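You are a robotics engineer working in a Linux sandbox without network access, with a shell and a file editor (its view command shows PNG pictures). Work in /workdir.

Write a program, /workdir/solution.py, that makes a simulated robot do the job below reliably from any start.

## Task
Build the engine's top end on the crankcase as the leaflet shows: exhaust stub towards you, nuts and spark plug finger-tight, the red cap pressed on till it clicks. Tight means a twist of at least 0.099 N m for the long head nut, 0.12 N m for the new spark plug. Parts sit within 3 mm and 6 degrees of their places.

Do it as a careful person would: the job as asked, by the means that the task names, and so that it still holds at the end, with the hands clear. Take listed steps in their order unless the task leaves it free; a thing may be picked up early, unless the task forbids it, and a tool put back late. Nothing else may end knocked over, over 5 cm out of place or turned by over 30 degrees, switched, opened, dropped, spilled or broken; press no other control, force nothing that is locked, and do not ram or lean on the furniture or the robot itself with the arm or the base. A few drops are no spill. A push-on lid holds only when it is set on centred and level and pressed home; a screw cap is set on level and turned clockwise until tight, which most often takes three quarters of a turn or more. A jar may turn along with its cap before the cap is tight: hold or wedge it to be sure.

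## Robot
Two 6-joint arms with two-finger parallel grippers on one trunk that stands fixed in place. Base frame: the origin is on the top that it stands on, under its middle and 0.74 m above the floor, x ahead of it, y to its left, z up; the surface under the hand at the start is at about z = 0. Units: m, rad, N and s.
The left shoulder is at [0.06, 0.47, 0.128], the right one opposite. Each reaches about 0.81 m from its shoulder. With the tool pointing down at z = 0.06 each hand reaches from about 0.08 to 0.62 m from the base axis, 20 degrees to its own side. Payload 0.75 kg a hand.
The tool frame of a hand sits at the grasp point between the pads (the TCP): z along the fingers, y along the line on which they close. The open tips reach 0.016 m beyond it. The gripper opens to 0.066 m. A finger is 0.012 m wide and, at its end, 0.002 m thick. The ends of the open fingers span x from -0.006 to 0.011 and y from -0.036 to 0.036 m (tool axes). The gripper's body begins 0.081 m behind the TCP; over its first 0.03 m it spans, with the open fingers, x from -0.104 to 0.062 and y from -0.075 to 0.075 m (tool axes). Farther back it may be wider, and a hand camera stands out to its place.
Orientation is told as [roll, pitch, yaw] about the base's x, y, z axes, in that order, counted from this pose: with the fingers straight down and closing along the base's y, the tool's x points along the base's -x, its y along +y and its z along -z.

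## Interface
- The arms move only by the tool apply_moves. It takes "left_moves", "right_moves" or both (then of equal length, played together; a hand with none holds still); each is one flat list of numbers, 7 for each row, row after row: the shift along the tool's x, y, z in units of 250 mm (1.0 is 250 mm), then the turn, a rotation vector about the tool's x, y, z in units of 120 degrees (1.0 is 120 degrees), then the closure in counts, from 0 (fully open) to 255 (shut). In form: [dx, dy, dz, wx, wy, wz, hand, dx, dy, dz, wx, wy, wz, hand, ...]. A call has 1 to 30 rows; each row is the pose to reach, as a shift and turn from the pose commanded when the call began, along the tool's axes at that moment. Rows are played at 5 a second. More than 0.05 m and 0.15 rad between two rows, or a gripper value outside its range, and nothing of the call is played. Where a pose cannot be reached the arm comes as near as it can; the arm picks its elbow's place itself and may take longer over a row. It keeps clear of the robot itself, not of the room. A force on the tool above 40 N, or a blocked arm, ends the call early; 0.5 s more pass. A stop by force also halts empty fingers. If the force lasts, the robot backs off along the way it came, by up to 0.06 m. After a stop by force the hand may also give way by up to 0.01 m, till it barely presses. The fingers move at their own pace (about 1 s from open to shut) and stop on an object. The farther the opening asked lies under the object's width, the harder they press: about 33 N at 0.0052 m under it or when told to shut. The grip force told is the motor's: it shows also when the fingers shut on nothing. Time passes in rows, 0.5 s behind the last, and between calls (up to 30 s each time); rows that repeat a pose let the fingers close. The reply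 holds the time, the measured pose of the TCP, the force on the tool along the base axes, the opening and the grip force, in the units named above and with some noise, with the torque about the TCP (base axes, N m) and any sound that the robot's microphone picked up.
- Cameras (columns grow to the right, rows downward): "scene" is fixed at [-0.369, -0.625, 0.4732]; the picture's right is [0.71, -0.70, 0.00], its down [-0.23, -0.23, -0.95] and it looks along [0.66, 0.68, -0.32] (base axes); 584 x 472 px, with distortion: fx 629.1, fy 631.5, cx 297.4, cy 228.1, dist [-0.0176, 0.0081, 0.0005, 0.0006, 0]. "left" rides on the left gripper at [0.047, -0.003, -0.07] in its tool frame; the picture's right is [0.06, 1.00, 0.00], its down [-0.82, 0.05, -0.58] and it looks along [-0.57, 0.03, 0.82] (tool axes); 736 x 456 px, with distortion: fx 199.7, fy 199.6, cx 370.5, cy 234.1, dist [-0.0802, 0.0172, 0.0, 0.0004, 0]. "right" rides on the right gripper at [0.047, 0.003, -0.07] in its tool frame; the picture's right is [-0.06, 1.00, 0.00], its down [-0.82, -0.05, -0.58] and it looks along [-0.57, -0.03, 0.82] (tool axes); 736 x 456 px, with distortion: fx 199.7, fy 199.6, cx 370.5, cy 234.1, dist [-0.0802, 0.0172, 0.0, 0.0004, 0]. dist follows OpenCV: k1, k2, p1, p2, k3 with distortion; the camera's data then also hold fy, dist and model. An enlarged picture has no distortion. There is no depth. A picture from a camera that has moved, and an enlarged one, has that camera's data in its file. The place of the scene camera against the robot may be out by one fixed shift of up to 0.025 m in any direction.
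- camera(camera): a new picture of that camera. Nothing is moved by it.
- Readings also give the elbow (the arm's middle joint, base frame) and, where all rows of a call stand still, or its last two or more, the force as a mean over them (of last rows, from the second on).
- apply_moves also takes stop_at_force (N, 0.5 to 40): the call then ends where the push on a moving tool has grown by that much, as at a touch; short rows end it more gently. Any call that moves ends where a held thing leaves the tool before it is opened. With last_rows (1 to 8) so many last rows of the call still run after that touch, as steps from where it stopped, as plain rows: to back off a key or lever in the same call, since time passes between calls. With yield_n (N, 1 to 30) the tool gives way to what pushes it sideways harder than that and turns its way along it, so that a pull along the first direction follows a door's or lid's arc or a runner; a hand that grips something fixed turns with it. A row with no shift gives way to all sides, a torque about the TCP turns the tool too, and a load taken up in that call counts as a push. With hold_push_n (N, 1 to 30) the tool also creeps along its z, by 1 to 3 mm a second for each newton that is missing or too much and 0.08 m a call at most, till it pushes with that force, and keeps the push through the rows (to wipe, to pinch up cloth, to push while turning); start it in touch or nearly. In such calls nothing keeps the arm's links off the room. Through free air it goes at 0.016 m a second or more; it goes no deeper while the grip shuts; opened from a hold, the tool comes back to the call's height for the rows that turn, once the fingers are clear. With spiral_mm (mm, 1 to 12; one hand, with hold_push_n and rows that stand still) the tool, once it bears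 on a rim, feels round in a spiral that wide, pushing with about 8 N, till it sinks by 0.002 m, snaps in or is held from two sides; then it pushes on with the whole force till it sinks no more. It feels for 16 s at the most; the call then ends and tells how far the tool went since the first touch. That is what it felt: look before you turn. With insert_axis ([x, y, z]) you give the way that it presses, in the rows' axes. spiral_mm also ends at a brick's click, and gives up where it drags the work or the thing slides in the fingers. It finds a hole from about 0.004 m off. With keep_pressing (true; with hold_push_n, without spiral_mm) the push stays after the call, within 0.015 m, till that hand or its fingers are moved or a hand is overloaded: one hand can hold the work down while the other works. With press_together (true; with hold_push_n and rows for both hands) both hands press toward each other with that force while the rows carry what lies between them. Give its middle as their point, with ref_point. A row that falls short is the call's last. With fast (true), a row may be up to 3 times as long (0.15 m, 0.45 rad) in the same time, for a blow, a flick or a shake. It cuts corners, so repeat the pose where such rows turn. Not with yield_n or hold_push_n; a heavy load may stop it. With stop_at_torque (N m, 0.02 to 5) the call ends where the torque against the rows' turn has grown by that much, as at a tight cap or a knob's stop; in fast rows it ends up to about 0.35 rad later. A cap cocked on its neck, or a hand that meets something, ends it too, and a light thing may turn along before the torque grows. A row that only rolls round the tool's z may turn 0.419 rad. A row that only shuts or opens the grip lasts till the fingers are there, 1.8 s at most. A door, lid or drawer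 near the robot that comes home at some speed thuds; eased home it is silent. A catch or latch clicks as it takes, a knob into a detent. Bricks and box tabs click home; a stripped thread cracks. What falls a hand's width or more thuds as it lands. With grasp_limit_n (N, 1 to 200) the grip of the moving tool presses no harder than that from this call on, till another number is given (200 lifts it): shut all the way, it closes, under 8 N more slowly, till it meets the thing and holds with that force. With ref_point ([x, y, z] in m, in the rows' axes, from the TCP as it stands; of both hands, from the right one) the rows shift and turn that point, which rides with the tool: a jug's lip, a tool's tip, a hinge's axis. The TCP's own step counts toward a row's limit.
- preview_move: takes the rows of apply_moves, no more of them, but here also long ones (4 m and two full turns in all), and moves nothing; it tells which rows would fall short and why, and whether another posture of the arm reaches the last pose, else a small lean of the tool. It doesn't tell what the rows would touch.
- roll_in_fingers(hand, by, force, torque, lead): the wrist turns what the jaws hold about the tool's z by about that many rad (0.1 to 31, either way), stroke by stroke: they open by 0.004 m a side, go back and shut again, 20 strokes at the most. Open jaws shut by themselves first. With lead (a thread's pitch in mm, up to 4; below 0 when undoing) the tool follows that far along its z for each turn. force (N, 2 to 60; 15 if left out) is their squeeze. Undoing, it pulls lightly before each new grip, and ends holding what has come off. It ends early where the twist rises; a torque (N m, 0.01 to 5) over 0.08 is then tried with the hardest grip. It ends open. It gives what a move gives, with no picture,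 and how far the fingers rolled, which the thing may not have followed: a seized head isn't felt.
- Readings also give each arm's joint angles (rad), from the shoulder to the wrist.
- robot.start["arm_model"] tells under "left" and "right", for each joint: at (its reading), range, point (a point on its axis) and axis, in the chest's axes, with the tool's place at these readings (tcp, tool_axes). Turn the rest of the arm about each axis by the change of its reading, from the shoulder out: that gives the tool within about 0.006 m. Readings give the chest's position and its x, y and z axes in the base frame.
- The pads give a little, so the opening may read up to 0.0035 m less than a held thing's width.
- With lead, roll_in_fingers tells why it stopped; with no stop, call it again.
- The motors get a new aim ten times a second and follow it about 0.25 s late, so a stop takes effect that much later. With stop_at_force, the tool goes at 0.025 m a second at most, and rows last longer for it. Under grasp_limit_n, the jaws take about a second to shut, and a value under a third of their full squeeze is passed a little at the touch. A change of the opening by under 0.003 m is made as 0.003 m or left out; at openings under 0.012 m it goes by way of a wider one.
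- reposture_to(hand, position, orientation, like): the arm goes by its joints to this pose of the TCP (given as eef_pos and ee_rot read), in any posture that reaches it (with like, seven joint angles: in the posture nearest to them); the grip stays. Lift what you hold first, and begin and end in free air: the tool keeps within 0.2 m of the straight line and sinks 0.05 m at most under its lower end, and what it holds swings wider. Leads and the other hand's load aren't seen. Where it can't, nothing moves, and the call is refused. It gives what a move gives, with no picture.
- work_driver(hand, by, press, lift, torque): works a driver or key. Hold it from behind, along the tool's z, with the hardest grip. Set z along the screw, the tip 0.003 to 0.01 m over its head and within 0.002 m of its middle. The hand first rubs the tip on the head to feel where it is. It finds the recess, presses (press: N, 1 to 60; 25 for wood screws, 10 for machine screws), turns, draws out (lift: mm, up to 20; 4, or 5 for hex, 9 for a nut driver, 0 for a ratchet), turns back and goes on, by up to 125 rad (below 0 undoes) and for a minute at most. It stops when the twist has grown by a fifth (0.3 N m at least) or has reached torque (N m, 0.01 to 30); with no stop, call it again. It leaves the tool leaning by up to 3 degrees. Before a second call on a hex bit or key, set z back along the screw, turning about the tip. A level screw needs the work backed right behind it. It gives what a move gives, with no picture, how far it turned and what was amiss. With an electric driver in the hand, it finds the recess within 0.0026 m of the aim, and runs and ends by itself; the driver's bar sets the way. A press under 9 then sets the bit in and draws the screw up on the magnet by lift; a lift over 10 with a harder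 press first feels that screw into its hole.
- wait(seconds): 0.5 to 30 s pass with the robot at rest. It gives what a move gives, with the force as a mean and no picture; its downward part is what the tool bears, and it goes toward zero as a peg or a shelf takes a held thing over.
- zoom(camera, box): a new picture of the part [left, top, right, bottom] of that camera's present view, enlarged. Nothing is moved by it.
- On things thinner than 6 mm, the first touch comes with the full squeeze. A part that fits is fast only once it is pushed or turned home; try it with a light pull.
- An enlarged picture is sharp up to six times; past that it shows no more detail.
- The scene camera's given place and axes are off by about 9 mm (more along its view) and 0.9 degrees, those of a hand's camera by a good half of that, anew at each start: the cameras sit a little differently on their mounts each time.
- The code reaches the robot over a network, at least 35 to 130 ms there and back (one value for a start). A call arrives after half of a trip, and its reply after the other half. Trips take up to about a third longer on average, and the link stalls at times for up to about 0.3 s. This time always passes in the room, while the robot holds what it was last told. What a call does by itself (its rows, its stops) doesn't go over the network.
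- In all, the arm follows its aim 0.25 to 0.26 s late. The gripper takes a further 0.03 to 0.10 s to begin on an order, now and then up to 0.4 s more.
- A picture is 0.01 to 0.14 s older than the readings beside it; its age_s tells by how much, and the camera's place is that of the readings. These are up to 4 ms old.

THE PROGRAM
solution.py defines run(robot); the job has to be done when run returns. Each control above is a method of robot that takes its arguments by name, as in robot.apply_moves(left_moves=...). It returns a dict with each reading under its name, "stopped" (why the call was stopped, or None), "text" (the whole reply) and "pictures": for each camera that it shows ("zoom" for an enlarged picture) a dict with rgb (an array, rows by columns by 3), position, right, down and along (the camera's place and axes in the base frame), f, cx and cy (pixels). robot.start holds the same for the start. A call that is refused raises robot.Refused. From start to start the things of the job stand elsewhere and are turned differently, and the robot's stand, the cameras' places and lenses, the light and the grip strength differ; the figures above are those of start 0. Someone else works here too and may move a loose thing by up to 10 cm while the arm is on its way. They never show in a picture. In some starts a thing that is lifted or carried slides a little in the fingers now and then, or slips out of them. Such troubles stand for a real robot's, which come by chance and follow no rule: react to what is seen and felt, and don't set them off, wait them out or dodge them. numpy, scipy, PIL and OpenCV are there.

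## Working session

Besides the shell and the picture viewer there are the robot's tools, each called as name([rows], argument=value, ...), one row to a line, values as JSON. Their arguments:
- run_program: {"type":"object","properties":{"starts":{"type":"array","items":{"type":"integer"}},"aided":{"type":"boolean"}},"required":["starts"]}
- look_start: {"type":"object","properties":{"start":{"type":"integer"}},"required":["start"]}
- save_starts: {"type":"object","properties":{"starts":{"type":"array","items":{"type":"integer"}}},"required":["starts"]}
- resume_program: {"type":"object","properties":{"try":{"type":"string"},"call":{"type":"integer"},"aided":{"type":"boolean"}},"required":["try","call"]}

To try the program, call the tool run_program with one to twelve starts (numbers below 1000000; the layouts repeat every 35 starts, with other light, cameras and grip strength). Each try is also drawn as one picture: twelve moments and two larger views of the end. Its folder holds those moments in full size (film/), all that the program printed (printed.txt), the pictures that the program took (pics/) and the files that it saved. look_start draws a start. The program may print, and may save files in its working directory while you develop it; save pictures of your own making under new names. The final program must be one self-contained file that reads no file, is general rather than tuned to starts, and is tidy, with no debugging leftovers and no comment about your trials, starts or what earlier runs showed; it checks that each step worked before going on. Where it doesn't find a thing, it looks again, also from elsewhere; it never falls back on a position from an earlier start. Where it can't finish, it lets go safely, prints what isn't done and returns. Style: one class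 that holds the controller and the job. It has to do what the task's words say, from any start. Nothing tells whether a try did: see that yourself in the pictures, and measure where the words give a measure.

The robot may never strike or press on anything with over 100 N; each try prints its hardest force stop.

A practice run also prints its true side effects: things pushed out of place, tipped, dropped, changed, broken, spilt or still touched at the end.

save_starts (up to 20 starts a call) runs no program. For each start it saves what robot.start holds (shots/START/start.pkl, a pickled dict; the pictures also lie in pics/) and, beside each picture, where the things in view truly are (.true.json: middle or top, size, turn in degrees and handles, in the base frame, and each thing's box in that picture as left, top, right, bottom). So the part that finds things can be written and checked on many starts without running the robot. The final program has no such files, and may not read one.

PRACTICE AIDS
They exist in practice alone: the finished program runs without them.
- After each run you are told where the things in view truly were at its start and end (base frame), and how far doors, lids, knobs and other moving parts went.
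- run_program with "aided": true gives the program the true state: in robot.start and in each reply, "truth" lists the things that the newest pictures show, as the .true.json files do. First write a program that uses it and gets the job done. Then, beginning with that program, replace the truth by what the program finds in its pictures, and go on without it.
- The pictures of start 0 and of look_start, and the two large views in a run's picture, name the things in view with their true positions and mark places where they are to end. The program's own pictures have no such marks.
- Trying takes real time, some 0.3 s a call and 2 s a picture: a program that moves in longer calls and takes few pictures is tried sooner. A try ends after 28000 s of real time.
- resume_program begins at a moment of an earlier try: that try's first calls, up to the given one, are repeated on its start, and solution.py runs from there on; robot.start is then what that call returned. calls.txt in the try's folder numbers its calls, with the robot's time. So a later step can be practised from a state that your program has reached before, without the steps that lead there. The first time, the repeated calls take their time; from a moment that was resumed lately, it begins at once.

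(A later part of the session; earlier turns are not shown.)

```bash
cd /workdir; cat src/a_head.py src/b_shapes.py
```

```text
"""Builds the top end of a two-stroke engine on its crankcase with two arms."""
from types import SimpleNamespace as Record

import cv2
import numpy as np
import scipy.sparse.linalg
from scipy import sparse
from scipy.spatial.transform import Rotation

MM = 0.001
UP = np.array([0.0, 0.0, 1.0])
POINT_DOWN = np.diag([-1.0, 1.0, -1.0])
SIDE = {"left": 1.0, "right": -1.0}
BENCH_AREA = (-0.01, 0.65, -0.46, 0.60)
OTHER = {"left": "right", "right": "left"}

# The arm: link lengths, joint ranges and the slack that friction leaves in each joint.
UPPER_ARM = np.array([0.06, 0.0, 0.3])
FOREARM = 0.3
HAND = 0.2
JOINT_LOW = np.array([-3.0, -1.75, 0.3, -2.95, 0.2, -2.97])
JOINT_HIGH = np.array([3.0, 1.18, 3.0, 2.95, 2.16, 2.97])
JOINT_SLACK = np.array([0.003, 0.011, 0.007, 0.003, 0.004, 0.003])
FULL_OPENING = 0.066
# How far an arm may differ from its drawing: joint offsets, camera mount, sag, shift and tilt of its base.
ERROR_SPREAD = np.array([0.03] * 6 + [0.006] * 3 + [0.009] * 3 + [0.004] * 3 + [0.002] * 3 + [0.006] * 2)


class Trouble(Exception):
    """A step did not work out."""


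def unit(v):
    v = np.asarray(v, float)
    return v / np.maximum(np.linalg.norm(v, axis=-1, keepdims=True), 1e-12)


def turn(vector):
    return cv2.Rodrigues(np.asarray(vector, float))[0]


def turn_of(matrix):
    return Rotation.from_matrix(matrix).as_rotvec()


def about_y(angle):
    c, s = np.cos(angle), np.sin(angle)
    return np.array([[c, 0, s], [0, 1.0, 0], [-s, 0, c]])


def about_z(angle):
    c, s = np.cos(angle), np.sin(angle)
    return np.array([[c, -s, 0], [s, c, 0], [0, 0, 1.0]])


def frame(position=(0, 0, 0), axes=None):
    pose = np.eye(4)
    pose[:3, 3] = position
    if axes is not None:
        pose[:3, :3] = axes
    return pose


def inverse(pose):
    return frame(-pose[:3, :3].T @ pose[:3, 3], pose[:3, :3].T)


def carry(pose, points):
    """Points given in the frame `pose`, told in the frame that `pose` is given in."""
    return np.asarray(points) @ pose[:3, :3].T + pose[:3, 3]


def nudged(pose, step):
    """The pose shifted by step[:3] and turned about its own origin by step[3:], in outer axes."""
    return frame(pose[:3, 3] + step[:3], turn(step[3:]) @ pose[:3, :3])


def shifted(pose, shift):
    return frame(pose[:3, 3] + shift, pose[:3, :3])


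def step_between(start, end):
    return np.r_[end[:3, 3] - start[:3, 3], turn_of(end[:3, :3] @ start[:3, :3].T)]


def freedom(shifts, turns, axes=np.eye(3)):
    """How far a pose may be off, as columns of steps: millimetres along the axes, degrees about them."""
    return np.kron(np.eye(2), axes) * np.r_[np.array(shifts) * MM, np.radians(turns)]


def shoulder_of(hand):
    return np.array([0.06, 0.47 * SIDE[hand], 0.128])


def linkage(hand, q):
    """The tool's pose, the elbow and the wrist at the joint angles q."""
    upper = about_z(q[0]) @ about_y(q[1])
    elbow = shoulder_of(hand) + upper @ UPPER_ARM
    fore = upper @ about_y(q[2])
    wrist = elbow + fore[:, 2] * FOREARM
    axes = fore @ about_z(q[3]) @ about_y(q[4]) @ about_z(q[5])
    return frame(wrist + axes[:, 2] * HAND, axes), elbow, wrist


def tool_at(hand, q):
    return linkage(hand, q)[0]


def joints_at(hand, pose):
    """Joint angles for a tool pose, elbow up; beyond reach, the arm is stretched towards it."""
    w = pose[:3, 3] - pose[:3, 2] * HAND - shoulder_of(hand)
    upper, crook = np.linalg.norm(UPPER_ARM), np.arctan2(UPPER_ARM[0], UPPER_ARM[2])
    bend = np.arccos(np.clip((w @ w - upper ** 2 - FOREARM ** 2) / (2 * upper * FOREARM), -1, 1))
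    heading = np.arctan2(w[1], w[0])
    lean = (np.arctan2(np.hypot(w[0], w[1]), w[2]) - crook
            - np.arctan2(FOREARM * np.sin(bend), upper + FOREARM * np.cos(bend)))
    rest = (about_z(heading) @ about_y(lean + bend + crook)).T @ pose[:3, :3]
    return np.array([heading, lean, bend + crook, np.arctan2(rest[1, 2], rest[0, 2]),
                     np.arccos(np.clip(rest[2, 2], -1, 1)), np.arctan2(rest[2, 1], -rest[2, 0])])


def project(picture, points):
    """Pixels at which points of the base frame show in a picture."""
    local = (points - picture.pose[:3, 3]) @ picture.pose[:3, :3]
    depth = np.maximum(local[..., 2], 1e-3)
    u, v = local[..., 0] / depth, local[..., 1] / depth
    if picture.dist is not None:
        k1, k2, p1, p2, _ = picture.dist
        r2 = np.minimum(u * u + v * v, 1e3)
        radial = 1 + k1 * r2 + k2 * r2 * r2
        u, v = (u * radial + 2 * p1 * u * v + p2 * (r2 + 2 * u * u),
                v * radial + p1 * (r2 + 2 * v * v) + 2 * p2 * u * v)
    return np.stack([u * picture.fx + picture.cx, v * picture.fy + picture.cy], -1)


def sample(image, pixels, border=cv2.BORDER_CONSTANT):
    pixels = np.clip(pixels, -1e4, 1e4).astype(np.float32)
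    return cv2.remap(image, pixels[..., 0], pixels[..., 1], cv2.INTER_LINEAR, borderMode=border)


def peak_offset(before, peak, after):
    """Where between three samples a parabola through them peaks."""
    return 0.5 * (before - after) / np.minimum(before - 2 * peak + after, -1e-9)


# ---- the things of the job as convex solids and visible edges, drawn in millimetres ----

BEARINGS = np.radians(np.arange(0, 360, 15))
FACE_NORMALS = np.r_[np.c_[np.cos(BEARINGS), np.sin(BEARINGS), 0 * BEARINGS], [UP, -UP]]


def polygon(corners, spacing=2.5):
    corners = np.asarray(corners, float)
    return np.concatenate([np.linspace(a, b, max(1, round(np.linalg.norm(b - a) / spacing)), endpoint=False)
                           for a, b in zip(corners, np.roll(corners, -1, 0))])


def circle(radius, x=0, y=0):
    angles = np.linspace(0, 2 * np.pi, max(24, int(2.5 * radius)), endpoint=False)
    return np.c_[x + radius * np.cos(angles), y + radius * np.sin(angles)]


def hexagon(across_flats):
    return polygon(circle(across_flats / np.sqrt(3))[::4], 1.5)


def oblong(half_x, half_y, corner=0.0, x=0, y=0):
    arcs = [np.array([np.cos(a), np.sin(a)]) * corner + [sx * (half_x - corner), sy * (half_y - corner)]
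            for k, (sx, sy) in enumerate([(1, 1), (-1, 1), (-1, -1), (1, -1)])
            for a in (k + np.linspace(0, 1, 7 if corner else 1)) * np.pi / 2]
    return polygon(arcs) + [x, y]


def prism(outline, bottom, top):
    return np.concatenate([np.c_[outline, np.full(len(outline), z)] for z in (bottom, top)])


def rim(outline, z):
    """Edge points round an outline; each row is a place, a direction and a radius of rounding."""
    ahead = np.roll(outline, -1, 0)
    flat = np.zeros((len(outline), 1))
    return np.c_[(outline + ahead) / 2, flat + z, unit(ahead - outline), flat, flat]


def line(start, end, radius=0.0, spacing=2.0):
    start, end = np.array(start, float), np.array(end, float)
    count = max(2, round(np.linalg.norm(end - start) / spacing))
    places = start + (np.arange(count)[:, None] + 0.5) / count * (end - start)
    return np.c_[places, np.tile([*unit(end - start), radius], (count, 1))]


def flanks(radius, bottom, top, x=0, y=0, spacing=1.0):
    """The two silhouette lines of an upright cylinder."""
    return np.concatenate([line([x, y, bottom], [x, y, top], r, spacing) for r in (radius, -radius)])


def hexagon_edges(across_flats, bottom, top):
    return np.concatenate([rim(hexagon(across_flats), bottom), rim(hexagon(across_flats), top)]
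                          + [line([*c, bottom], [*c, top], spacing=1.5) for c in circle(across_flats / np.sqrt(3))[::4]])


def shape(solids, edges=(), normals=FACE_NORMALS):
    solids = [solid * MM for solid in solids]
    points = np.concatenate(solids)
    middle = (points.min(0) + points.max(0)) / 2
    return Record(solids=solids, normals=normals, offsets=np.array([(solid @ normals.T).max(0) for solid in solids]),
                  edges=np.concatenate([np.zeros((0, 7)), *edges]) * [MM, MM, MM, 1, 1, 1, MM],
                  middle=middle, radius=np.linalg.norm(points - middle, axis=1).max(), height=points[:, 2].max())


STUDS = [(-28, 28), (28, -28), (28, 28), (-28, -28)]
DOWEL_STUDS = STUDS[:2]
PEGS = [(-28.5, y) for y in (-66, -22, 22, 66)]
DECK, PISTON_TOP, STUD_TOP = 65.0, 117.0, 173.5


def gasket_shape():
    bands = [prism(oblong(38, 8.5, 8, 0, y), 0, 2) for y in (-29.5, 29.5)]
    bands += [prism(oblong(8.5, 38, 8, x, 0), 0, 2) for x in (-29.5, 29.5)]
    bands += [prism(oblong(7, 7, 0, 0.8 * x, 0.8 * y), 0, 2) for x, y in STUDS]
    return shape(bands, [rim(oblong(38, 38, 10), 2), rim(circle(21), 2)] + [rim(circle(5.2, *at), 2) for at in STUDS])


SHAPES = {
    "crankcase": shape(
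        [prism(oblong(55, 77), 0, 8), prism(oblong(40.5, 40.5, 8), 8, DECK), prism(oblong(28, 48), 8, 58),
         prism(oblong(14, 58), 8, 46), prism(oblong(7, 73), 8, 40), prism(circle(20), 74, PISTON_TOP - 2.5)]
        + [prism(circle(3, *at), DECK, STUD_TOP - 1.2) for at in STUDS]
        + [prism(circle(5.5, x, y), 8, 12) for x in (-45, 45) for y in (-67, 67)],
        [rim(oblong(55, 77), 8)[::2], rim(oblong(40.5, 40.5, 8), DECK), rim(circle(20), PISTON_TOP - 2.5),
         rim(circle(17.5), PISTON_TOP)]
        + [rim(circle(5.1, *at), DECK) for at in DOWEL_STUDS]
        + [flanks(3, DECK + 10, STUD_TOP - 15, *at, spacing=4) for at in STUDS]
        + [flanks(2.85, STUD_TOP - 14, STUD_TOP - 2, *at) for at in STUDS]
        + [rim(circle(r, *at), z) for at in STUDS for r, z in ((1.8, STUD_TOP), (2.9, STUD_TOP - 1.2))]),
    "board": shape(
        [prism(oblong(102, 86), 0, 9), prism(circle(13, 76.5, 44), 9, 26)]
        + [prism(circle(6, *at), 9, 19) for at in PEGS] + [prism(circle(2.6, *at), 19, 24) for at in PEGS]
        + [prism(circle(2.6, x, y), 9, 19) for x in (-81, 21) for _, y in PEGS],
        [rim(oblong(102, 86), 9)[::3], rim(circle(13, 76.5, 44), 26), rim(circle(7.5, 76.5, 44), 25)]),
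    "holder": shape([prism(oblong(41, 18), 0, 6)] + [prism(oblong(41, 3, 0, 0, y), 6, 15) for y in (-15, 15)],
                    [rim(oblong(41, 3, 0, 0, y), 15) for y in (-15, 15)]),
    "base gasket": gasket_shape(),
    "head gasket": gasket_shape(),
    "barrel": shape(
        [prism(oblong(38, 38, 10), 0, 70), prism(oblong(41, 41, 10), 10, 60), prism(oblong(16, 12, 0, -55, 0), 20, 46)],
        [rim(oblong(38, 38, 10), 70), rim(circle(24), 70), rim(circle(20.5), 67)]
        + [rim(circle(5.1 if at in DOWEL_STUDS else 3.6, *at), 70) for at in STUDS]
        + [line([-44, 0, 33], [-64, 0, 33], r) for r in (12, -12)]),
    "head": shape(
        [prism(oblong(42, 42, 12), 0, 12), prism(oblong(42, 15), 12, 30), prism(oblong(16, 41), 12, 17)]
        + [prism(circle(8, *at), 12, 18.5) for at in STUDS],
        [rim(oblong(42, 42, 12), 12), rim(circle(15.5), 30), rim(circle(8.3), 30)]
        + [rim(circle(r, *at), 18.5) for at in STUDS for r in (3.6, 8)]
        + [line([17 * s, y + d, 30], [42 * s, y + d, 30], spacing=4) for s in (-1, 1)
           for y in range(-14, 15, 7) for d in (-1.1, 1.1)]),
    "dowel": shape([prism(circle(5), 0.8, 13.2)],
                   [rim(circle(5), 0.8), rim(circle(5), 13.2), rim(circle(3.4), 14), rim(circle(3.4), 0), flanks(5, 1, 13)]),
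    "washer": shape([prism(circle(8), 0, 3)], [rim(circle(8), 0), rim(circle(8), 3), rim(circle(3.5), 3)]),
    "nut": shape([prism(hexagon(13), 0, 24)], [hexagon_edges(13, 0, 24), rim(circle(3.2), 0), rim(circle(3.2), 24)]),
    "plug": shape(
        [prism(circle(7), 0, 14), prism(circle(9.5), 14, 21), prism(hexagon(21), 21, 32), prism(circle(5.5), 32, 62),
         prism(circle(2.3), 62, 69)],
        [flanks(7, 2, 13), flanks(9.5, 14, 21), rim(circle(9.5), 14), hexagon_edges(21, 21.5, 31.5), flanks(5.5, 33, 62),
         rim(circle(5.5), 62), flanks(2.3, 62, 69), rim(circle(2.3), 69)]),
    "cap": shape([prism(circle(10), 0, 40), prism(circle(7), 40, 50)],
                 [flanks(10, 0, 40, spacing=1.5), rim(circle(10), 0), rim(circle(7), 50), rim(circle(10), 40)]),
}


# The large things: the height and the heights' range of the edges to seek from above, and the turns that look alike there.
LARGE = {"crankcase": (8, 0, 2), "board": (9, 0, 2), "barrel": (70, 3, 4), "head": (21, 10, 2),
         "head gasket": (2, 0, 4), "base gasket": (2, 0, 4)}


def finger_section(back):
    """The least and the greatest x, and the y beyond the pad, of a finger so many millimetres behind its tip."""
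    wedge = min(back, 60)
    return -0.5 - 0.49 * wedge, 7.5 + 0.38 * wedge, 0.1 * wedge, 2 + 0.46 * wedge


def finger_shape():
    corners = np.array([(x, y, 16 - back) for back in (0, 60, 90)
                        for x in finger_section(back)[:2] for y in finger_section(back)[2:]])
    normals = unit([(-1, 0, 0.49), (1, 0, 0.38), (0, -1, -0.1), (0, 1, 0.46), (0, 0, 1), (0, 0, -1), (1, 0, 0), (0, 1, 0)])
    return shape([corners], normals=normals)


def hand_balls():
    """Balls (x, y, z, radius) that cover one finger, and the rest of the hand."""
    finger = []
    for back in (0, 4, 9, 15, 22, 30, 39, 49, 60, 72, 84):
        x0, x1, y0, y1 = finger_section(back)
        finger += [(x, y, 16 - back, 0.04 * back)
                   for x, y in polygon([(x0, y0), (x1, y0), (x1, y1), (x0, y1)], 4 + back / 8)]
    body = [(x, y, -86, 17) for x in (-10, 10) for y in range(-70, 71, 14)]
    body += [(x, y, z, 26) for x in (-100, -75) for y in (-12, 12) for z in (-116, -122)]
    body += [(48, 0, -82, 16), (32, 0, -88, 14), (-45, 0, -120, 22)] + [(0, 0, z, 48) for z in range(-130, -221, -30)]
    return np.array(finger) * MM, np.array(body) * MM


FINGER = finger_shape()
FINGER_BALLS, BODY_BALLS = hand_balls()


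def thing(kind, pose, form=None):
    return Record(kind=kind, pose=pose, shape=form or SHAPES[kind])


def middle_of(item):
    return carry(item.pose, item.shape.middle)


def distance_to(item, points):
    """About how far the points lie outside a thing; never more than in truth."""
    heights = carry(inverse(item.pose), points) @ item.shape.normals.T
    return np.min([(heights - offsets).max(-1) for offsets in item.shape.offsets], 0)


def hidden_by(item, eye, points, growth=-0.3 * MM):
    """Which points the thing hides from the eye."""
    local = inverse(item.pose)
    room = item.shape.offsets + growth - carry(local, eye) @ item.shape.normals.T
    rates = ((points - eye) @ local[:3, :3].T @ item.shape.normals.T)[:, None]
    times = room / np.where(np.abs(rates) < 1e-9, 1e-9, rates)
    entry, leave = np.where(rates <= -1e-9, times, 0).max(-1), np.where(rates > -1e-9, times, 1).min(-1)
    return (entry < leave).any(-1)


def fingers_of(tool, opening):
    mirror = np.diag([1.0, -1.0, 1.0, 1.0])
    return [thing("finger", tool @ side @ frame([0, opening / 2, 0]), FINGER) for side in (np.eye(4), mirror)]
```

```bash
cd /workdir; cat src/c_arm.py src/d_calib.py
```

```text
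class EngineBuilder:
    """The controller of the two arms and the job that they do."""

    def __init__(self, robot):
        self.robot = robot
        self.reading = robot.start
        self.arms = {}
        for hand in SIDE:
            told = self.told_pose(hand)
            shot = robot.start["pictures"][hand]
            self.arms[hand] = Record(aim=told, closure=0, errors=np.zeros(len(ERROR_SPREAD)), held=None, lens=self.lens_of(shot),
                                     mount=inverse(told) @ self.told_camera(shot))

    def note(self, *words):
        pass

    # ---- readings and the arms' own errors ----

    def told_pose(self, hand):
        axes = Rotation.from_euler("xyz", self.reading[hand + "_ee_rot"]).as_matrix() @ POINT_DOWN
        return frame(self.reading[hand + "_eef_pos"], axes)

    @staticmethod
    def told_camera(shot):
        axes = np.array([shot["right"], shot["down"], shot["along"]], float).T
        return frame(shot["position"], Rotation.from_matrix(axes).as_matrix())

    def told_joints(self, hand):
        flip = -SIDE[hand]
        return np.array(self.reading[hand + "_joint angles"])[[0, 1, 3, 4, 5, 6]] * [flip, 1, 1, flip, 1, flip]

    def joint_errors(self, hand, q, errors=None):
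        """What the joints truly stand off their readings: fixed offsets, and sag under the arm's weight."""
        errors = self.arms[hand].errors if errors is None else errors
        pose, elbow, wrist = linkage(hand, q)
        out = np.array([np.cos(q[0]), np.sin(q[0]), 0])
        bend = np.zeros(6)
        bend[1] = errors[12] * ((wrist - shoulder_of(hand)) @ out - 0.4) / 0.4
        bend[2] = errors[13] * ((wrist - elbow) @ out - 0.28) / 0.28
        bend[4] = errors[14] * (about_z(q[0]) @ about_y(q[1] + q[2]) @ about_z(q[3]))[:, 1] @ np.cross(UP, pose[:3, 2])
        return errors[:6] + bend

    def footing(self, hand, errors=None):
        """How the arm's base is shifted and tilted."""
        errors = self.arms[hand].errors if errors is None else errors
        return frame(shoulder_of(hand) + errors[15:18], turn([*errors[18:20], 0])) @ frame(-shoulder_of(hand))

    def true_tool(self, hand, q, errors=None):
        return self.footing(hand, errors) @ tool_at(hand, q + self.joint_errors(hand, q, errors))

    def true_camera(self, hand, q, errors=None):
        errors = self.arms[hand].errors if errors is None else errors
        return self.true_tool(hand, q, errors) @ nudged(self.arms[hand].mount, errors[6:12])

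    def tool(self, hand):
        """Where the tool truly is."""
        return self.true_tool(hand, self.told_joints(hand))

    def joints_for(self, hand, pose):
        """The joint readings at which the tool truly has this pose."""
        q = joints_at(hand, inverse(self.footing(hand)) @ pose)
        return q - self.joint_errors(hand, q - self.arms[hand].errors[:6])

    # ---- moving ----

    def play(self, hand, path, **options):
        """Plays joint readings as rows; tells why the arm was stopped, or None."""
        arm = self.arms[hand]
        poses = [tool_at(hand, q) for q in path]
        for first in range(0, len(poses), 30):
            rows = []
            for pose in poses[first:first + 30]:
                step = inverse(arm.aim) @ pose
                rows += [*step[:3, 3] / 0.25, *turn_of(step[:3, :3]) / np.radians(120), arm.closure]
            self.reading = self.robot.apply_moves(**{hand + "_moves": [float(v) for v in rows]}, **options)
            arm.aim = pose
            if self.reading["stopped"]:
                arm.aim = self.told_pose(hand)
                self.note("stopped", hand, self.reading["stopped"])
                return self.reading["stopped"]
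        return None

    def rows_along(self, hand, corners, pace=1.0):
        """Joint readings from the present aim through the corners, spaced so that each makes one row."""
        last = joints_at(hand, self.arms[hand].aim)
        rows = []
        for corner in corners:
            count = 1
            while True:
                leg = [last + (corner - last) * k / count for k in range(count + 1)]
                poses = [tool_at(hand, q) for q in leg]
                steps = np.array([step_between(a, b) for a, b in zip(poses, poses[1:])])
                excess = max(np.linalg.norm(steps[:, :3], axis=1).max() / 0.046,
                             np.linalg.norm(steps[:, 3:], axis=1).max() / 0.14,
                             np.abs(corner - last).max() / count / 0.2) / pace
                if excess <= 1:
                    break
                count = max(count + 1, int(count * excess))
            rows += leg[1:]
            last = corner
        return rows

    # ---- pictures ----

    @staticmethod
    def lens_of(shot):
        height, width = np.shape(shot["rgb"])[:2]
        return dict(fx=shot["f"], fy=shot.get("fy", shot["f"]), cx=shot["cx"], cy=shot["cy"], dist=shot.get("dist"),
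                    size=np.array([width, height]))

    def picture(self, hand, box=None):
        if box is None:
            shot = self.robot.camera(camera=hand)["pictures"][hand]
        else:
            shot = self.robot.zoom(camera=hand, box=[int(round(v)) for v in box])["pictures"]["zoom"]
        q = self.told_joints(hand)
        return Record(rgb=np.asarray(shot["rgb"], np.uint8), hand=hand, joints=q, pose=self.true_camera(hand, q),
                      fingers=fingers_of(self.tool(hand), self.reading[hand + "_opening"]), **self.lens_of(shot))

    def view(self, hand, q=None):
        """What a hand's camera would see at the joint readings q, or sees now."""
        return Record(pose=self.true_camera(hand, self.told_joints(hand) if q is None else q), **self.arms[hand].lens)

    def close_up(self, hand, middle, radius):
        """An enlarged picture of a ball-shaped piece of the room."""
        view = self.view(hand)
        pixels = project(view, middle + radius * np.r_[view.pose[:3, :2].T, -view.pose[:3, :2].T])
        share = np.clip((np.ptp(pixels, axis=0) / view.size).max(), 1 / 6, 1)
        corner = np.clip(pixels.mean(0) - share * view.size / 2, 0, (1 - share) * view.size)
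        return self.picture(hand, [*corner, *(corner + share * view.size)])

    # ---- calibration on the bench top's pattern ----

    def survey_poses(self, hand):
        """Tool poses high over the bench that see all of it and turn every joint."""
        stations = [(0.30, 0.46, 0.25, 0, 10, 0), (0.41, 0.46, 0.26, 20, 10, -20), (0.42, 0.38, 0.27, 30, 5, -140),
                    (0.42, 0.26, 0.27, 25, -20, -130), (0.40, 0.10, 0.26, 10, -20, -30), (0.31, 0.20, 0.29, 0, 20, 40),
                    (0.30, 0.06, 0.26, 0, -15, 20), (0.20, 0.06, 0.26, -5, -15, -60), (0.17, 0.10, 0.25, -25, -5, -130),
                    (0.16, 0.24, 0.25, -10, 0, -170), (0.24, 0.20, 0.27, 0, -40, -120), (0.32, 0.28, 0.29, 45, -10, -10),
                    (0.22, 0.30, 0.28, -15, 15, 50), (0.14, 0.22, 0.27, -30, 10, 0), (0.30, 0.36, 0.27, 25, 35, -60)]
        poses = []
        for x, y, z, ahead, outward, yaw in stations:
            lean = turn(np.radians([outward * SIDE[hand], -ahead, 0]))
            poses.append(frame([x, y * SIDE[hand], z], lean @ about_z(np.radians(yaw) * SIDE[hand]) @ POINT_DOWN))
        return poses

    def park_pose(self, hand):
        return frame([0.27, 0.47 * SIDE[hand], 0.28], POINT_DOWN)

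    def swing_to(self, hand, pose):
        q = self.joints_for(hand, pose)
        self.play(hand, self.rows_along(hand, [q]) + [q])

    def survey(self):
        pictures = []
        for hand in SIDE:
            self.swing_to(hand, self.park_pose(hand))
        for hand in SIDE:
            for pose in self.survey_poses(hand):
                self.swing_to(hand, pose)
                pictures.append(self.picture(hand))
            self.swing_to(hand, self.park_pose(hand))
        return pictures

    @staticmethod
    def tint(rgb):
        """Colour without brightness: the logarithms of red and of blue over green."""
        level = np.log(rgb.astype(np.float32) + 6)
        return np.stack([level[..., 0] - level[..., 1], level[..., 2] - level[..., 1]], -1)

    def bench_mask(self, picture):
        tint = self.tint(cv2.GaussianBlur(picture.rgb, (0, 0), 1.0))
        return np.linalg.norm(tint - self.arms[picture.hand].bench_tint, axis=-1) < 0.14

    def learn_bench_tint(self, hand, pictures):
        """The bench's green is the commonest colour in the upper part of a hand's pictures."""
        tints = np.concatenate([self.tint(cv2.GaussianBlur(p.rgb[:170, 150:-150], (0, 0), 1.5))[::3, ::3].reshape(-1, 2)
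                                for p in pictures if p.hand == hand])
        counts, reds, blues = np.histogram2d(*tints.T, bins=100, range=[[-1, 1], [-1, 1]])
        red, blue = np.unravel_index(cv2.GaussianBlur(counts, (0, 0), 2).argmax(), counts.shape)
        self.arms[hand].bench_tint = np.float32([reds[red] + 0.01, blues[blue] + 0.01])

    def bench_pattern(self, picture, grid):
        """The bench's mottling as seen from above, where it shows, and how finely it is resolved there."""
        rays = grid - picture.pose[:3, 3].astype(np.float32)
        distance = np.linalg.norm(rays, axis=-1)
        steep = picture.pose[2, 3] / distance
        pixels = project(picture, grid)
        clear = cv2.erode(self.bench_mask(picture).astype(np.uint8), np.ones((5, 5), np.uint8))
        mask = (sample(clear, pixels) * (rays @ picture.pose[:3, 2] > 0.4 * distance) * (steep > 0.42)).astype(np.float32)
        level = sample(np.log(picture.rgb.mean(-1, dtype=np.float32) + 5), pixels) * mask
        fine, coarse = (cv2.GaussianBlur(level, (0, 0), s) / (cv2.GaussianBlur(mask, (0, 0), s) + 1e-4) for s in (1.2, 6))
        return np.clip(fine - coarse, -0.12, 0.12) * mask, mask, steep / distance

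    def match_patches(self, pictures, reach):
        """Finds the same patches of bench in several pictures: their places, and each sighting's ray."""
        cell, half = 1.5 * MM, 16
        x, y = np.meshgrid(np.arange(0.66, -0.06, -cell), np.arange(0.62, -0.62, -cell), indexing="ij")
        grid = np.stack([x, y, 0 * x], -1).astype(np.float32)
        edge = half + reach + 1
        spots = np.s_[edge:-edge:18, edge:-edge:18]
        patterns, covers, merits = [], [], []
        for picture in pictures:
            pattern, mask, detail = self.bench_pattern(picture, grid)
            patterns.append((pattern * 1000).astype(np.int8))
            covers.append(cv2.blur(mask, (2 * half + 1, 2 * half + 1))[spots])
            merits.append(detail[spots] * covers[-1] ** 4)
        covers, merits = np.array(covers) > 0.75, np.array(merits)
        places, sightings = [], []
        for a, b in np.argwhere(covers.sum(0) >= 2):
            i, j = edge + 18 * a, edge + 18 * b
            best = np.argmax(merits[:, a, b] * covers[:, a, b])
            patch = patterns[best][i - half:i + half + 1, j - half:j + half + 1].astype(np.float32)
            found = [(best, np.zeros(2))]
            for k in np.flatnonzero(covers[:, a, b]):
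                window = patterns[k][i - edge + 1:i + edge, j - edge + 1:j + edge].astype(np.float32)
                fit = cv2.matchTemplate(window, patch, cv2.TM_CCOEFF_NORMED)
                r, c = np.unravel_index(fit.argmax(), fit.shape)
                if k != best and fit[r, c] > 0.55 and 0 < r < 2 * reach and 0 < c < 2 * reach:
                    found.append((k, np.array([r + peak_offset(*fit[r - 1:r + 2, c]),
                                               c + peak_offset(*fit[r, c - 1:c + 2])]) - reach))
            if len(found) > 1:
                for k, offset in found:
                    ray = grid[i, j] - [*(offset * cell), 0] - pictures[k].pose[:3, 3]
                    sightings.append((k, len(places), *unit(ray) @ pictures[k].pose[:3, :3]))
                places.append(grid[i, j, :2])
        if len(places) < 30:
            raise Trouble("the bench top shows too little pattern to calibrate the arms on")
        return np.array(places, float), np.array(sightings)

    def adjust_errors(self, pictures, places, sightings, noise):
        """Bundle adjustment of the arms' errors, a little play for each picture, and the patches' places."""
        view, place = sightings[:, 0].astype(int), sightings[:, 1].astype(int)
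        count, hands, each = len(pictures), list(SIDE), len(ERROR_SPREAD)
        spread = np.r_[ERROR_SPREAD, ERROR_SPREAD, np.tile([0.25 * MM] * 3 + [0.001] * 3, count)]
        values = np.r_[self.arms["left"].errors, self.arms["right"].errors, np.zeros(6 * count)]
        for k in range(12):
            chain = np.zeros((6 * count, len(values)))
            chain[:, 2 * each:] = np.eye(6 * count)
            for n, picture in enumerate(pictures):
                first = each * hands.index(picture.hand)
                errors = values[first:first + each]
                pose = self.true_camera(picture.hand, picture.joints, errors)
                picture.pose = nudged(pose, values[2 * each + 6 * n:][:6])
                if k % 4 == 0:
                    picture.slopes = np.array([step_between(pose, self.true_camera(picture.hand, picture.joints, errors + d))
                                               for d in 1e-5 * np.eye(each)]).T / 1e-5
                chain[6 * n:6 * n + 6, first:first + each] = picture.slopes
            poses = np.array([picture.pose for picture in pictures])[view]
            seen = np.einsum("nij,nj->ni", poses[:, :3, :3], sightings[:, 2:])
            across = unit(np.cross(seen, UP))
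            tangents = np.stack([across, np.cross(seen, across) / np.abs(seen[:, 2:])], 1)
            rays = np.c_[places[place], np.zeros(len(place))] - poses[:, :3, 3]
            distance = np.linalg.norm(rays, axis=1)[:, None, None]
            miss = np.einsum("nki,ni->nk", tangents, unit(rays))
            by_place = (tangents - miss[..., None] * unit(rays)[:, None]) / distance
            size = np.linalg.norm(miss, axis=1)
            weight = 1 / noise / np.sqrt(1 + (size / max(noise, 0.03 * 0.6 ** k)) ** 2)
            slopes = np.concatenate([-by_place, np.cross(tangents, unit(rays)[:, None]), by_place[..., :2]], 2)
            columns = np.c_[6 * view[:, None] + np.arange(6), 6 * count + 2 * place[:, None] + np.arange(2)]
            jacobian = sparse.csr_matrix(((slopes * weight[:, None, None]).ravel(),
                                          (np.repeat(np.arange(2 * len(view)), 8), np.repeat(columns, 2, 0).ravel())),
                                         shape=(2 * len(view), 6 * count + 2 * len(places)))
            jacobian = jacobian @ sparse.block_diag([chain, sparse.eye(2 * len(places))], "csr")
            prior = np.r_[1 / spread ** 2, np.ones(2 * len(places))]
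            gradient = jacobian.T @ (miss * weight[:, None]).ravel() + prior * np.r_[values, np.zeros(2 * len(places))]
            step = -sparse.linalg.spsolve((jacobian.T @ jacobian + sparse.diags(prior)).tocsc(), gradient)
            values += step[:len(values)]
            places += step[len(values):].reshape(-1, 2)
        self.arms["left"].errors, self.arms["right"].errors = values[:each], values[each:2 * each]
        self.note("calib", len(places), len(view), np.median(size).round(5), (size < 0.004).mean().round(2),
                  "play", (values[2 * each:].reshape(-1, 6).std(0) * 1e3).round(2))
        return np.mean(size < 0.004)

    def calibrate(self, pictures):
        for hand in SIDE:
            self.learn_bench_tint(hand, pictures)
        for reach, noise in ((26, 0.006), (12, 0.003), (4, 0.0016)):
            agreement = self.adjust_errors(pictures, *self.match_patches(pictures, reach), noise)
        return agreement > 0.6
```

```bash
cd /workdir; cat src/e_sight.py src/f_chart.py dev.py cal.py solution.py; cat an14.py an15.py
```

```text
    # ---- fitting a thing's edges to pictures ----

    @staticmethod
    def visible_edges(item, picture, others, reach):
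        """The edge points that a picture shows of a thing, with their directions along and across."""
        eye, edges = picture.pose[:3, 3], item.shape.edges
        places, along, radius = carry(item.pose, edges[:, :3]), edges[:, 3:6] @ item.pose[:3, :3].T, edges[:, 6:]
        towards = eye - places
        towards -= along * (towards * along).sum(1, keepdims=True)
        share = np.minimum(np.abs(radius) / np.linalg.norm(towards, axis=1, keepdims=True), 1)
        places = places + np.abs(radius) * share * unit(towards) + radius * np.sqrt(1 - share ** 2) * np.cross(along, unit(towards))
        rays = unit(places - eye)
        pixels = project(picture, places)
        across = np.cross(rays, along)
        shown = ((pixels > 4).all(1) & (pixels < picture.size - 4).all(1) & (rays @ picture.pose[:3, 2] > 0.4)
                 & (np.linalg.norm(across, axis=1) > 0.15))
        blockers = [(item, -0.3 * MM)] + [(finger, 1.0 * MM) for finger in picture.fingers]
        for blocker, growth in blockers + [(other, min(reach / 3, 1.0 * MM)) for other in others]:
            shown[shown] = ~hidden_by(blocker, eye, places[shown] - rays[shown] * max(0, 3 * growth), growth)
        return places[shown], along[shown], unit(across[shown])

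    @staticmethod
    def edge_peaks(picture, places, along, across, offsets):
        """How clear an edge lies at each offset across each edge point, and its exact offset."""
        step = offsets[1] - offsets[0]
        pixel = np.median((places - picture.pose[:3, 3]) @ picture.pose[:3, 2]) / picture.fx
        span = max(step, 1.1 * pixel, 0.14 * MM)
        spots = places[:, None] + across[:, None] * offsets[:, None]
        pixels = [project(picture, spots + sign * span * across[:, None] + slide * span * along[:, None])
                  for sign in (1, -1) for slide in (-1.2, 1.2)]
        low = np.clip(np.min(pixels, (0, 1, 2)) - 8, 0, picture.size - 2).astype(int)
        high = np.clip(np.max(pixels, (0, 1, 2)) + 8, low + 2, picture.size).astype(int)
        patch = np.log(picture.rgb[low[1]:high[1], low[0]:high[0]].astype(np.float32) + 14)
        patch = cv2.GaussianBlur(patch, (0, 0), 0.6 * span / pixel)
        a, b, c, d = (sample(patch, p - low, cv2.BORDER_REPLICATE) for p in pixels)
        change = (a + b - c - d) / 2
        contrast = np.sqrt(change.mean(-1) ** 2 + 5 * change.var(-1))
        before, after = np.roll(contrast, 1, 1), np.roll(contrast, -1, 1)
        peak = (contrast > before) & (contrast >= after)
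        peak[:, [0, -1]] = False
        exact = offsets + step * np.clip(peak_offset(before, contrast, after), -0.5, 0.5)
        return peak * contrast ** 2 / (contrast ** 2 + 0.09 ** 2), exact, pixel

    def fit(self, item, pictures, play, reach, others=()):
        """Moves a thing, within its play, onto the edges in the pictures; tells what share of its own they bear out."""
        start, middle = item.pose, middle_of(item)
        amounts = np.zeros(play.shape[1])
        trials = np.random.default_rng(0).uniform(-1, 1, (1500, len(amounts)))
        trials *= np.linspace(0, 1, len(trials))[:, None] ** 0.25
        support = 0.0
        for reach in (reach, *np.geomspace(reach, 1.2 * MM, 2 + int(np.log2(reach / MM)))):
            offsets = np.linspace(-reach, reach, 33)
            found = []
            for picture in pictures:
                places, along, across = self.visible_edges(item, picture, others, reach)
                if len(places) > 3:
                    strength, exact, pixel = self.edge_peaks(picture, places, along, across, offsets)
                    slopes = np.c_[across, np.cross(places - middle_of(item), across)] @ play
                    found.append((strength, exact, slopes, np.full((len(places), 1), max(reach / 8, 0.2 * MM, 0.5 * pixel))))
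            if not found:
                return 0.0
            strength, exact, slopes, width = (np.concatenate(part) for part in zip(*found))
            change = np.zeros(len(amounts))
            if reach > 2 * MM:
                table = cv2.GaussianBlur(strength.astype(np.float32), (13, 1), 1.8)
                table = np.pad(table - table.mean(1, keepdims=True), ((0, 0), (1, 1)))[::1 + len(table) // 400]
                steps = trials * np.minimum(2.5, 0.5 * reach / (slopes.std(0) + np.abs(slopes.mean(0)) + 1e-9))
                columns = np.rint(slopes[::1 + len(slopes) // 400] @ steps.T * 16 / reach).astype(int) + 17
                merit = np.take_along_axis(table, np.clip(columns, 0, 34), 1).mean(0)
                change = steps[np.argmax(merit - 0.0015 * ((amounts + steps) ** 2).sum(1))]
            for _ in range(5):
                miss = exact - (slopes @ change)[:, None]
                likely = strength * np.exp(-0.5 * (miss / width) ** 2)
                weight = likely / (likely.sum(1, keepdims=True) + 0.15) / (3 * width) ** 2
                normal = slopes.T @ (slopes * weight.sum(1, keepdims=True)) + np.eye(len(amounts))
                change = change + np.linalg.solve(normal, slopes.T @ (weight * miss).sum(1) - amounts - change)
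            amounts += change
            item.pose = nudged(frame(middle), play @ amounts) @ frame(-middle) @ start
            support = likely.max(1).mean()
        return support

    # ---- finding the things ----

    @staticmethod
    def unblocked(picture, blockers):
        """A mask of the pixels that show neither the fingers nor any of the blockers."""
        mask = np.ones(picture.rgb.shape[:2], np.uint8)
        clouds = [carry(finger.pose, FINGER_BALLS[:, :3]) for finger in picture.fingers]
        for cloud in clouds + [carry(item.pose, solid) for item in blockers for solid in item.shape.solids]:
            cloud = cloud[unit(cloud - picture.pose[:3, 3]) @ picture.pose[:3, 2] > 0.2]
            if len(cloud) > 2:
                cv2.fillConvexPoly(mask, cv2.convexHull(np.clip(project(picture, cloud), -5e3, 5e3).astype(np.int32)), 0)
        return cv2.erode(mask, np.ones((3, 3), np.uint8))

    def overhead(self, pictures, grid, blockers=()):
        """The bench from above: the logarithm of each cell's colour over the bench's, and how well the cell is seen."""
        total, weights = np.zeros(grid.shape, np.float32), np.full(grid.shape[:2], 1e-6, np.float32)
        for picture in pictures:
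            clear = self.unblocked(picture, blockers)
            level = np.log(picture.rgb.astype(np.float32) + 6)
            bench = self.bench_mask(picture) & (clear > 0)
            if bench.sum() < 500:
                continue
            rays = grid - picture.pose[:3, 3].astype(np.float32)
            distance = np.linalg.norm(rays, axis=-1)
            pixels = project(picture, grid)
            weight = sample(clear, pixels) * (rays @ picture.pose[:3, 2] > 0.4 * distance)
            weight = cv2.erode(weight.astype(np.float32), np.ones((3, 3))) * (rays[..., 2] / distance) ** 12 * (0.3 / distance) ** 2
            total += sample(level - np.median(level[bench][::7], 0), pixels) * weight[..., None]
            weights += weight
        return total / weights[..., None], weights

    @staticmethod
    def bench_grid(cell, height, area=BENCH_AREA):
        x, y = np.meshgrid(np.arange(area[0], area[1], cell), np.arange(area[2], area[3], cell), indexing="ij")
        return np.stack([x, y, np.full(x.shape, height)], -1).astype(np.float32)

    @staticmethod
    def best_views(pictures, point, count):
        """The pictures that show a point most nearly from above."""
        def merit(picture):
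            eye, pixel = picture.pose[:3, 3], project(picture, point)
            if (pixel < 25).any() or (pixel > picture.size - 25).any() or unit(point - eye) @ picture.pose[:3, 2] < 0.4:
                return 0.0
            covered = any(hidden_by(finger, eye, point[None], 5 * MM)[0] for finger in picture.fingers)
            return 0.0 if covered else unit(eye - point)[2] ** 3 * picture.fx / np.linalg.norm(eye - point)
        return [picture for picture in sorted(pictures, key=merit, reverse=True)[:count] if merit(picture) > 0]

    def outline_matches(self, kind, pictures, foot, count):
        """The poses at which a large thing's edges best match those of the bench seen from above."""
        height, depth, alike = LARGE[kind]
        cell = 2 * MM
        grid = self.bench_grid(cell, foot + height * MM)
        colours = cv2.GaussianBlur(self.overhead(pictures, grid)[0], (0, 0), 0.7)
        doubled = ((np.gradient(colours, axis=0) + 1j * np.gradient(colours, axis=1)) ** 2).sum(-1)
        doubled /= np.abs(doubled) + 0.02
        field = cv2.GaussianBlur(np.float32(np.stack([doubled.real, doubled.imag], -1)), (0, 0), 0.7)
        edges = SHAPES[kind].edges
        edges = edges[(np.abs(edges[:, 2] / MM - height) < depth + 0.1) & (edges[:, 6] == 0)]
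        half = int(np.linalg.norm(edges[:, :2], axis=1).max() / cell) + 2
        best, best_yaw = np.full(grid.shape[:2], -1.0, np.float32), np.zeros(grid.shape[:2])
        for yaw in np.arange(0, 2 * np.pi / alike, min(0.07, 2.0 / half)):
            rows, columns = np.rint(edges[:, :3] @ about_z(yaw).T / cell).astype(int).T[:2] + half
            across = 2 * (np.arctan2(edges[:, 4], edges[:, 3]) + yaw) + np.pi
            template = np.zeros((2 * half + 1, 2 * half + 1, 2), np.float32)
            np.add.at(template, (rows, columns), np.c_[np.cos(across), np.sin(across)] / len(edges))
            match = cv2.matchTemplate(np.pad(field, ((half, half), (half, half), (0, 0))), template, cv2.TM_CCORR)
            best_yaw[match > best] = yaw
            best = np.maximum(best, match)
        poses = []
        for _ in range(count):
            i, j = np.unravel_index(best.argmax(), best.shape)
            poses.append(frame([*grid[i, j, :2], foot], about_z(best_yaw[i, j])))
            self.note(kind, 'match', best[i, j].round(2), grid[i, j, :2])
            cv2.circle(best, (int(j), int(i)), 20, -1.0, -1)
        return poses

"""dev harness: logs calls/pictures, saves state for resume"""
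import os; os.environ.setdefault('OMP_NUM_THREADS','1'); os.environ.setdefault('OPENBLAS_NUM_THREADS','1')
import pickle,time,copy,glob,traceback,numpy as np,cv2
cv2.setNumThreads(1)
from core import *
np.set_printoptions(precision=4,suppress=True,linewidth=200)
class Tap:
    def __init__(s,robot,base=0): s.r=robot;s.start=robot.start;s.Refused=robot.Refused;s.calls=[];s.n=base;s.f=open('calls_full.txt','w')
    def __getattr__(s,name):
        fn=getattr(s.r,name)
        def call(**k):
            s.n+=1;r=fn(**k)
            s.calls.append(dict(name=name,n=s.n,args=k,reply={x:y for x,y in r.items() if x!='pictures'}))
            extra=[l for l in r['text'].split('\n') if not l.startswith(('left_','right_','chest','t:','left joints','right joints'))]
            if name not in('camera','zoom'): print(s.n,name,{x:y for x,y in k.items() if not x.endswith('_moves')},r.get('t'),extra,file=s.f,flush=True)
            return r
        return call
class Dev(EngineBuilder):
    def __init__(s,robot,state=None):
        s.logf=open('log.txt','w');s.t0=time.time();s.npic=0;s.tag='';os.makedirs('p',exist_ok=True)
        tap=Tap(robot)
        if state:
            d=pickle.load(open(state,'rb'));tap.n=d.pop('n');s.__dict__.update(d);s.robot=tap
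            if 't' in robot.start: s.reading=robot.start
        else: super().__init__(tap)
    def note(s,*a): print('[%d %.0fs cpu%.0f p%d]'%(s.robot.n,time.time()-s.t0,time.process_time(),s.npic),*a,file=s.logf,flush=True)
    def picture(s,hand,box=None):
        p=super().picture(hand,box);s.npic+=1;p.id=s.npic;p.tag=s.tag;p.call=s.robot.n;p.tool=s.tool(hand);p.toldtool=s.told_pose(hand)
        m=copy.copy(p);m.rgb=None;pickle.dump(m,open('p/%04d.pkl'%s.npic,'wb'));return p
    def checkpoint(s,name):
        d={k:v for k,v in s.__dict__.items() if k not in('robot','logf','t0','npic','tag')};d['n']=s.robot.n
        d['reading']={k:v for k,v in s.reading.items() if k!='pictures'}
        pickle.dump(d,open('state_%s.pkl'%name,'wb'));s.note('CHECKPOINT',name,'call',s.robot.n)
    def done(s): pickle.dump(s.robot.calls,open('calls.pkl','wb'));s.note('done')
def pics(run,ids=None):
    """logged pictures of a run, by id"""
    F=sorted([f for f in glob.glob(f'/workdir/runs/{run}/pics/*.png')],key=lambda f:int(f.split('/')[-1].split('_')[0]))
    M=sorted(glob.glob(f'/workdir/runs/{run}/p/*.pkl'));F=[f for f in F if '/000_' not in f];F=F[len(F)-len(M):] if len(F)>len(M)+1 else F;out={}
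    for i,(f,m) in enumerate(zip(F,M),1):
        if ids is None or i in ids:
            p=pickle.load(open(m,'rb'));p.rgb=cv2.imread(f)[...,::-1].copy();p.file=f;out[i]=p
    return out
class Off(EngineBuilder):
    """offline object from a checkpoint"""
    def __init__(s,run,name):
        s.__dict__.update(pickle.load(open(f'/workdir/runs/{run}/state_{name}.pkl','rb')))
    def note(s,*a): print(*a)
def grid(ims,cols,out,scale=1):
    h=max(i.shape[0] for i in ims);w=max(i.shape[1] for i in ims);M=np.zeros((h*((len(ims)+cols-1)//cols),w*cols,3),'u1')
    for k,i in enumerate(ims): M[k//cols*h:k//cols*h+i.shape[0],k%cols*w:k%cols*w+i.shape[1]]=i if i.ndim==3 else i[...,None]
    if scale!=1: M=cv2.resize(M,None,fx=scale,fy=scale,interpolation=cv2.INTER_AREA if scale<1 else cv2.INTER_CUBIC)
    cv2.imwrite(out,M[...,::-1])
def label(im,t):
    im=im.copy();cv2.putText(im,str(t),(4,18),0,.6,(0,0,0),3);cv2.putText(im,str(t),(4,18),0,.6,(255,255,0),1);return im
def view_pose(b,hand,eye,target,down=0.0):
    """tool pose with the camera at eye, target along tool z (tilted by down)"""
    eye=np.array(eye,float);z=unit(np.array(target)-eye);best=None;q0=b.told_joints(hand)
    for r in np.radians(np.arange(0,360,10)):
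        x=unit(np.cross([0.01,1,0.02],z));R=np.c_[x,np.cross(z,x),z]@about_z(r)@about_y(down)
        T=frame(eye-R@b.arms[hand].mount[:3,3],R);q=joints_at(hand,T)
        bad=np.linalg.norm(tool_at(hand,q)[:3,3]-T[:3,3])*1000+100*np.maximum(0,np.maximum(q-JOINT_HIGH,JOINT_LOW-q)).sum()
        low=min(carry(T,[[-.104,.04,-.09],[-.104,-.04,-.09],[.062,0,-.09],[0,.075,-.09],[0,-.075,-.09],[0,0,.016]])[:,2])
        c=bad+.05*abs(q[5])+50*max(0,.05-low)
        if best is None or c<best[0]: best=(c,T)
    return best
def ray(p,uv):
    d=np.array([(uv[0]-p.cx)/p.fx,(uv[1]-p.cy)/p.fy,1.])
    if p.dist is not None: d[:2]=cv2.undistortPoints(np.array([[uv]],float),np.array([[p.fx,0,p.cx],[0,p.fy,p.cy],[0,0,1]]),np.array(p.dist,float))[0,0]
    return p.pose[:3,3],unit(p.pose[:3,:3]@d)
def tri(obs):
    A=0;B=0;R=[ray(p,uv) for p,uv in obs]
    for o,d in R: M=np.eye(3)-np.outer(d,d);A=A+M;B=B+M@o
    X=np.linalg.solve(A,B);return X,np.array([1e3*np.linalg.norm(np.cross(X-o,d)) for o,d in R]).round(2)
def rect(p,T,half,ppm=6,step=10):
    """picture warped on the xy plane of T; half in mm (x right, y up), grid every step mm"""
    hx,hy=(half,half) if np.isscalar(half) else half
    x,y=np.meshgrid(np.arange(-hx*ppm,hx*ppm+1)/ppm,np.arange(hy*ppm,-hy*ppm-1,-1)/ppm)
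    im=sample(p.rgb,project(p,carry(T,np.stack([x,y,0*x],-1)*MM)));o=im.copy()
    for v in range(-(hx//step)*step,hx+1,step): cv2.line(o,(int((v+hx)*ppm),0),(int((v+hx)*ppm),9999),(0,255,255) if v else (255,0,255),1);cv2.putText(im,str(v),(int((v+hx)*ppm)+1,10),0,.35,(255,255,0),1)
    for v in range(-(hy//step)*step,hy+1,step): cv2.line(o,(0,int((hy-v)*ppm)),(9999,int((hy-v)*ppm)),(0,255,255) if v else (255,0,255),1);cv2.putText(im,str(v),(0,int((hy-v)*ppm)-1),0,.35,(255,255,0),1)
    return cv2.addWeighted(im,.65,o,.35,0)
def surveyed(run):
    b=Off(run,'calib');S=list(pics(run,range(1,31)).values())
    for p,T in zip(S,pickle.load(open(f'/workdir/runs/{run}/poses.pkl','rb'))):
        p.pose=T;p.fingers=fingers_of(b.true_tool(p.hand,p.joints),.066)
    return b,S
def overlay(b,p,items,others=(),zoom=1,crop=None):
    im=cv2.resize(p.rgb,None,fx=zoom,fy=zoom,interpolation=cv2.INTER_CUBIC);U=[]
    for it in items:
        uv=(project(p,b.visible_edges(it,p,[o for o in others if o is not it],.001)[0])+.5)*zoom-.5;U.append(uv)
        for u in uv: cv2.circle(im,tuple((u*16).round().astype(int)),18,(255,0,255),-1,cv2.LINE_AA,4)
    U=np.concatenate(U)
    if crop and len(U):
        c=(U.min(0)+U.max(0))/2;h=max(np.ptp(U,axis=0).max()*.65,20);k=crop/2/h
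        im=cv2.warpAffine(im,np.array([[k,0,crop/2-k*c[0]],[0,k,crop/2-k*c[1]]]),(crop,crop),flags=cv2.INTER_LINEAR)
    return im
from dev import *
import sys
for run in sys.argv[1:]:
    b=Off(run,'survey');S=list(pics(run,range(1,31)).values());L=[];b.note=lambda *a:L.append(a);ok=b.calibrate(S);del b.note
    print(run,ok,*L[-1][1:],flush=True)
    pickle.dump(b.__dict__,open(f'runs/{run}/state_calib.pkl','wb'));pickle.dump([p.pose for p in S],open(f'runs/{run}/poses.pkl','wb'))
import sys; sys.path.insert(0,'/workdir')
from dev import *
def run(robot):
    b=Dev(robot)
    P=b.survey(); b.checkpoint('survey'); b.done()
from dev import *
import sys,agg
N={'barrel':'black cylinder barrel','head':'finned cylinder head','head gasket':'copper head gasket','base gasket':'grey base gasket'}
for s in sys.argv[1:]:
    b,S=surveyed('008_start'+s);t=time.process_time();T={t['name']:t for t in agg.truth(int(s))};o=s+' '
    for k in ('crankcase','board','barrel','head','base gasket'):
        L=[];b.note=lambda *a:L.append(a[2]);C=b.outline_matches(k,S,.015*('gasket' in k),3);o+=' | '+k[:4]
        for T0,m in zip(C,L):
            it=thing(k,T0);V=b.best_views(S,middle_of(it),4);sup=b.fit(it,V,freedom([3,3,.5],[0,0,3]),.006);o+=' %.2f/%.2f'%(m,sup)
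    print(o,round(time.process_time()-t))
from dev import *
b=Off('006_start0','calib2');P=pics('007_start0');PO=pickle.load(open('v/poses7.pkl','rb'));r=np.radians
for i,p in P.items(): p.pose=PO[i];p.fingers=fingers_of(b.true_tool(p.hand,p.joints),.066)
LIE=about_y(np.pi/2);out=[]
def lying(c,yaw,L): R=about_z(r(yaw))@LIE;return frame(np.array(c)-R[:,2]*L/2,R)
for k,T,ids in(('crankcase',frame([.29,-.03,0]),(4,6)),('barrel',frame([.411,.169,0],about_z(r(30))),(36,37)),('head',frame([.216,.113,0],about_z(r(120))),(38,39)),
  ('plug',lying([.165,-.117,.0105],-30,.069),(17,18)),('nut',lying([.412,-.271,.0155],-144,.024),(26,25)),('cap',lying([.511,-.286,.01],187,.05),(27,28))):
    it=thing(k,T)
    if k in('plug','nut'): it.pose=it.pose@frame(axes=about_z(r(30)))
    if k=='nut': it.pose=lying([.412,-.271,.0155],-25,.024)@frame(axes=about_z(r(30)))
    s=b.fit(it,[P[i] for i in ids],freedom([3,3,1],[.3,.3,5]),.006);print(k,s,middle_of(it),it.pose[:3,3],it.pose[:3,2])
    out+=[overlay(b,P[i],[it],zoom=1.5,crop=480) for i in ids]
grid(out,4,'v/a.png')
```

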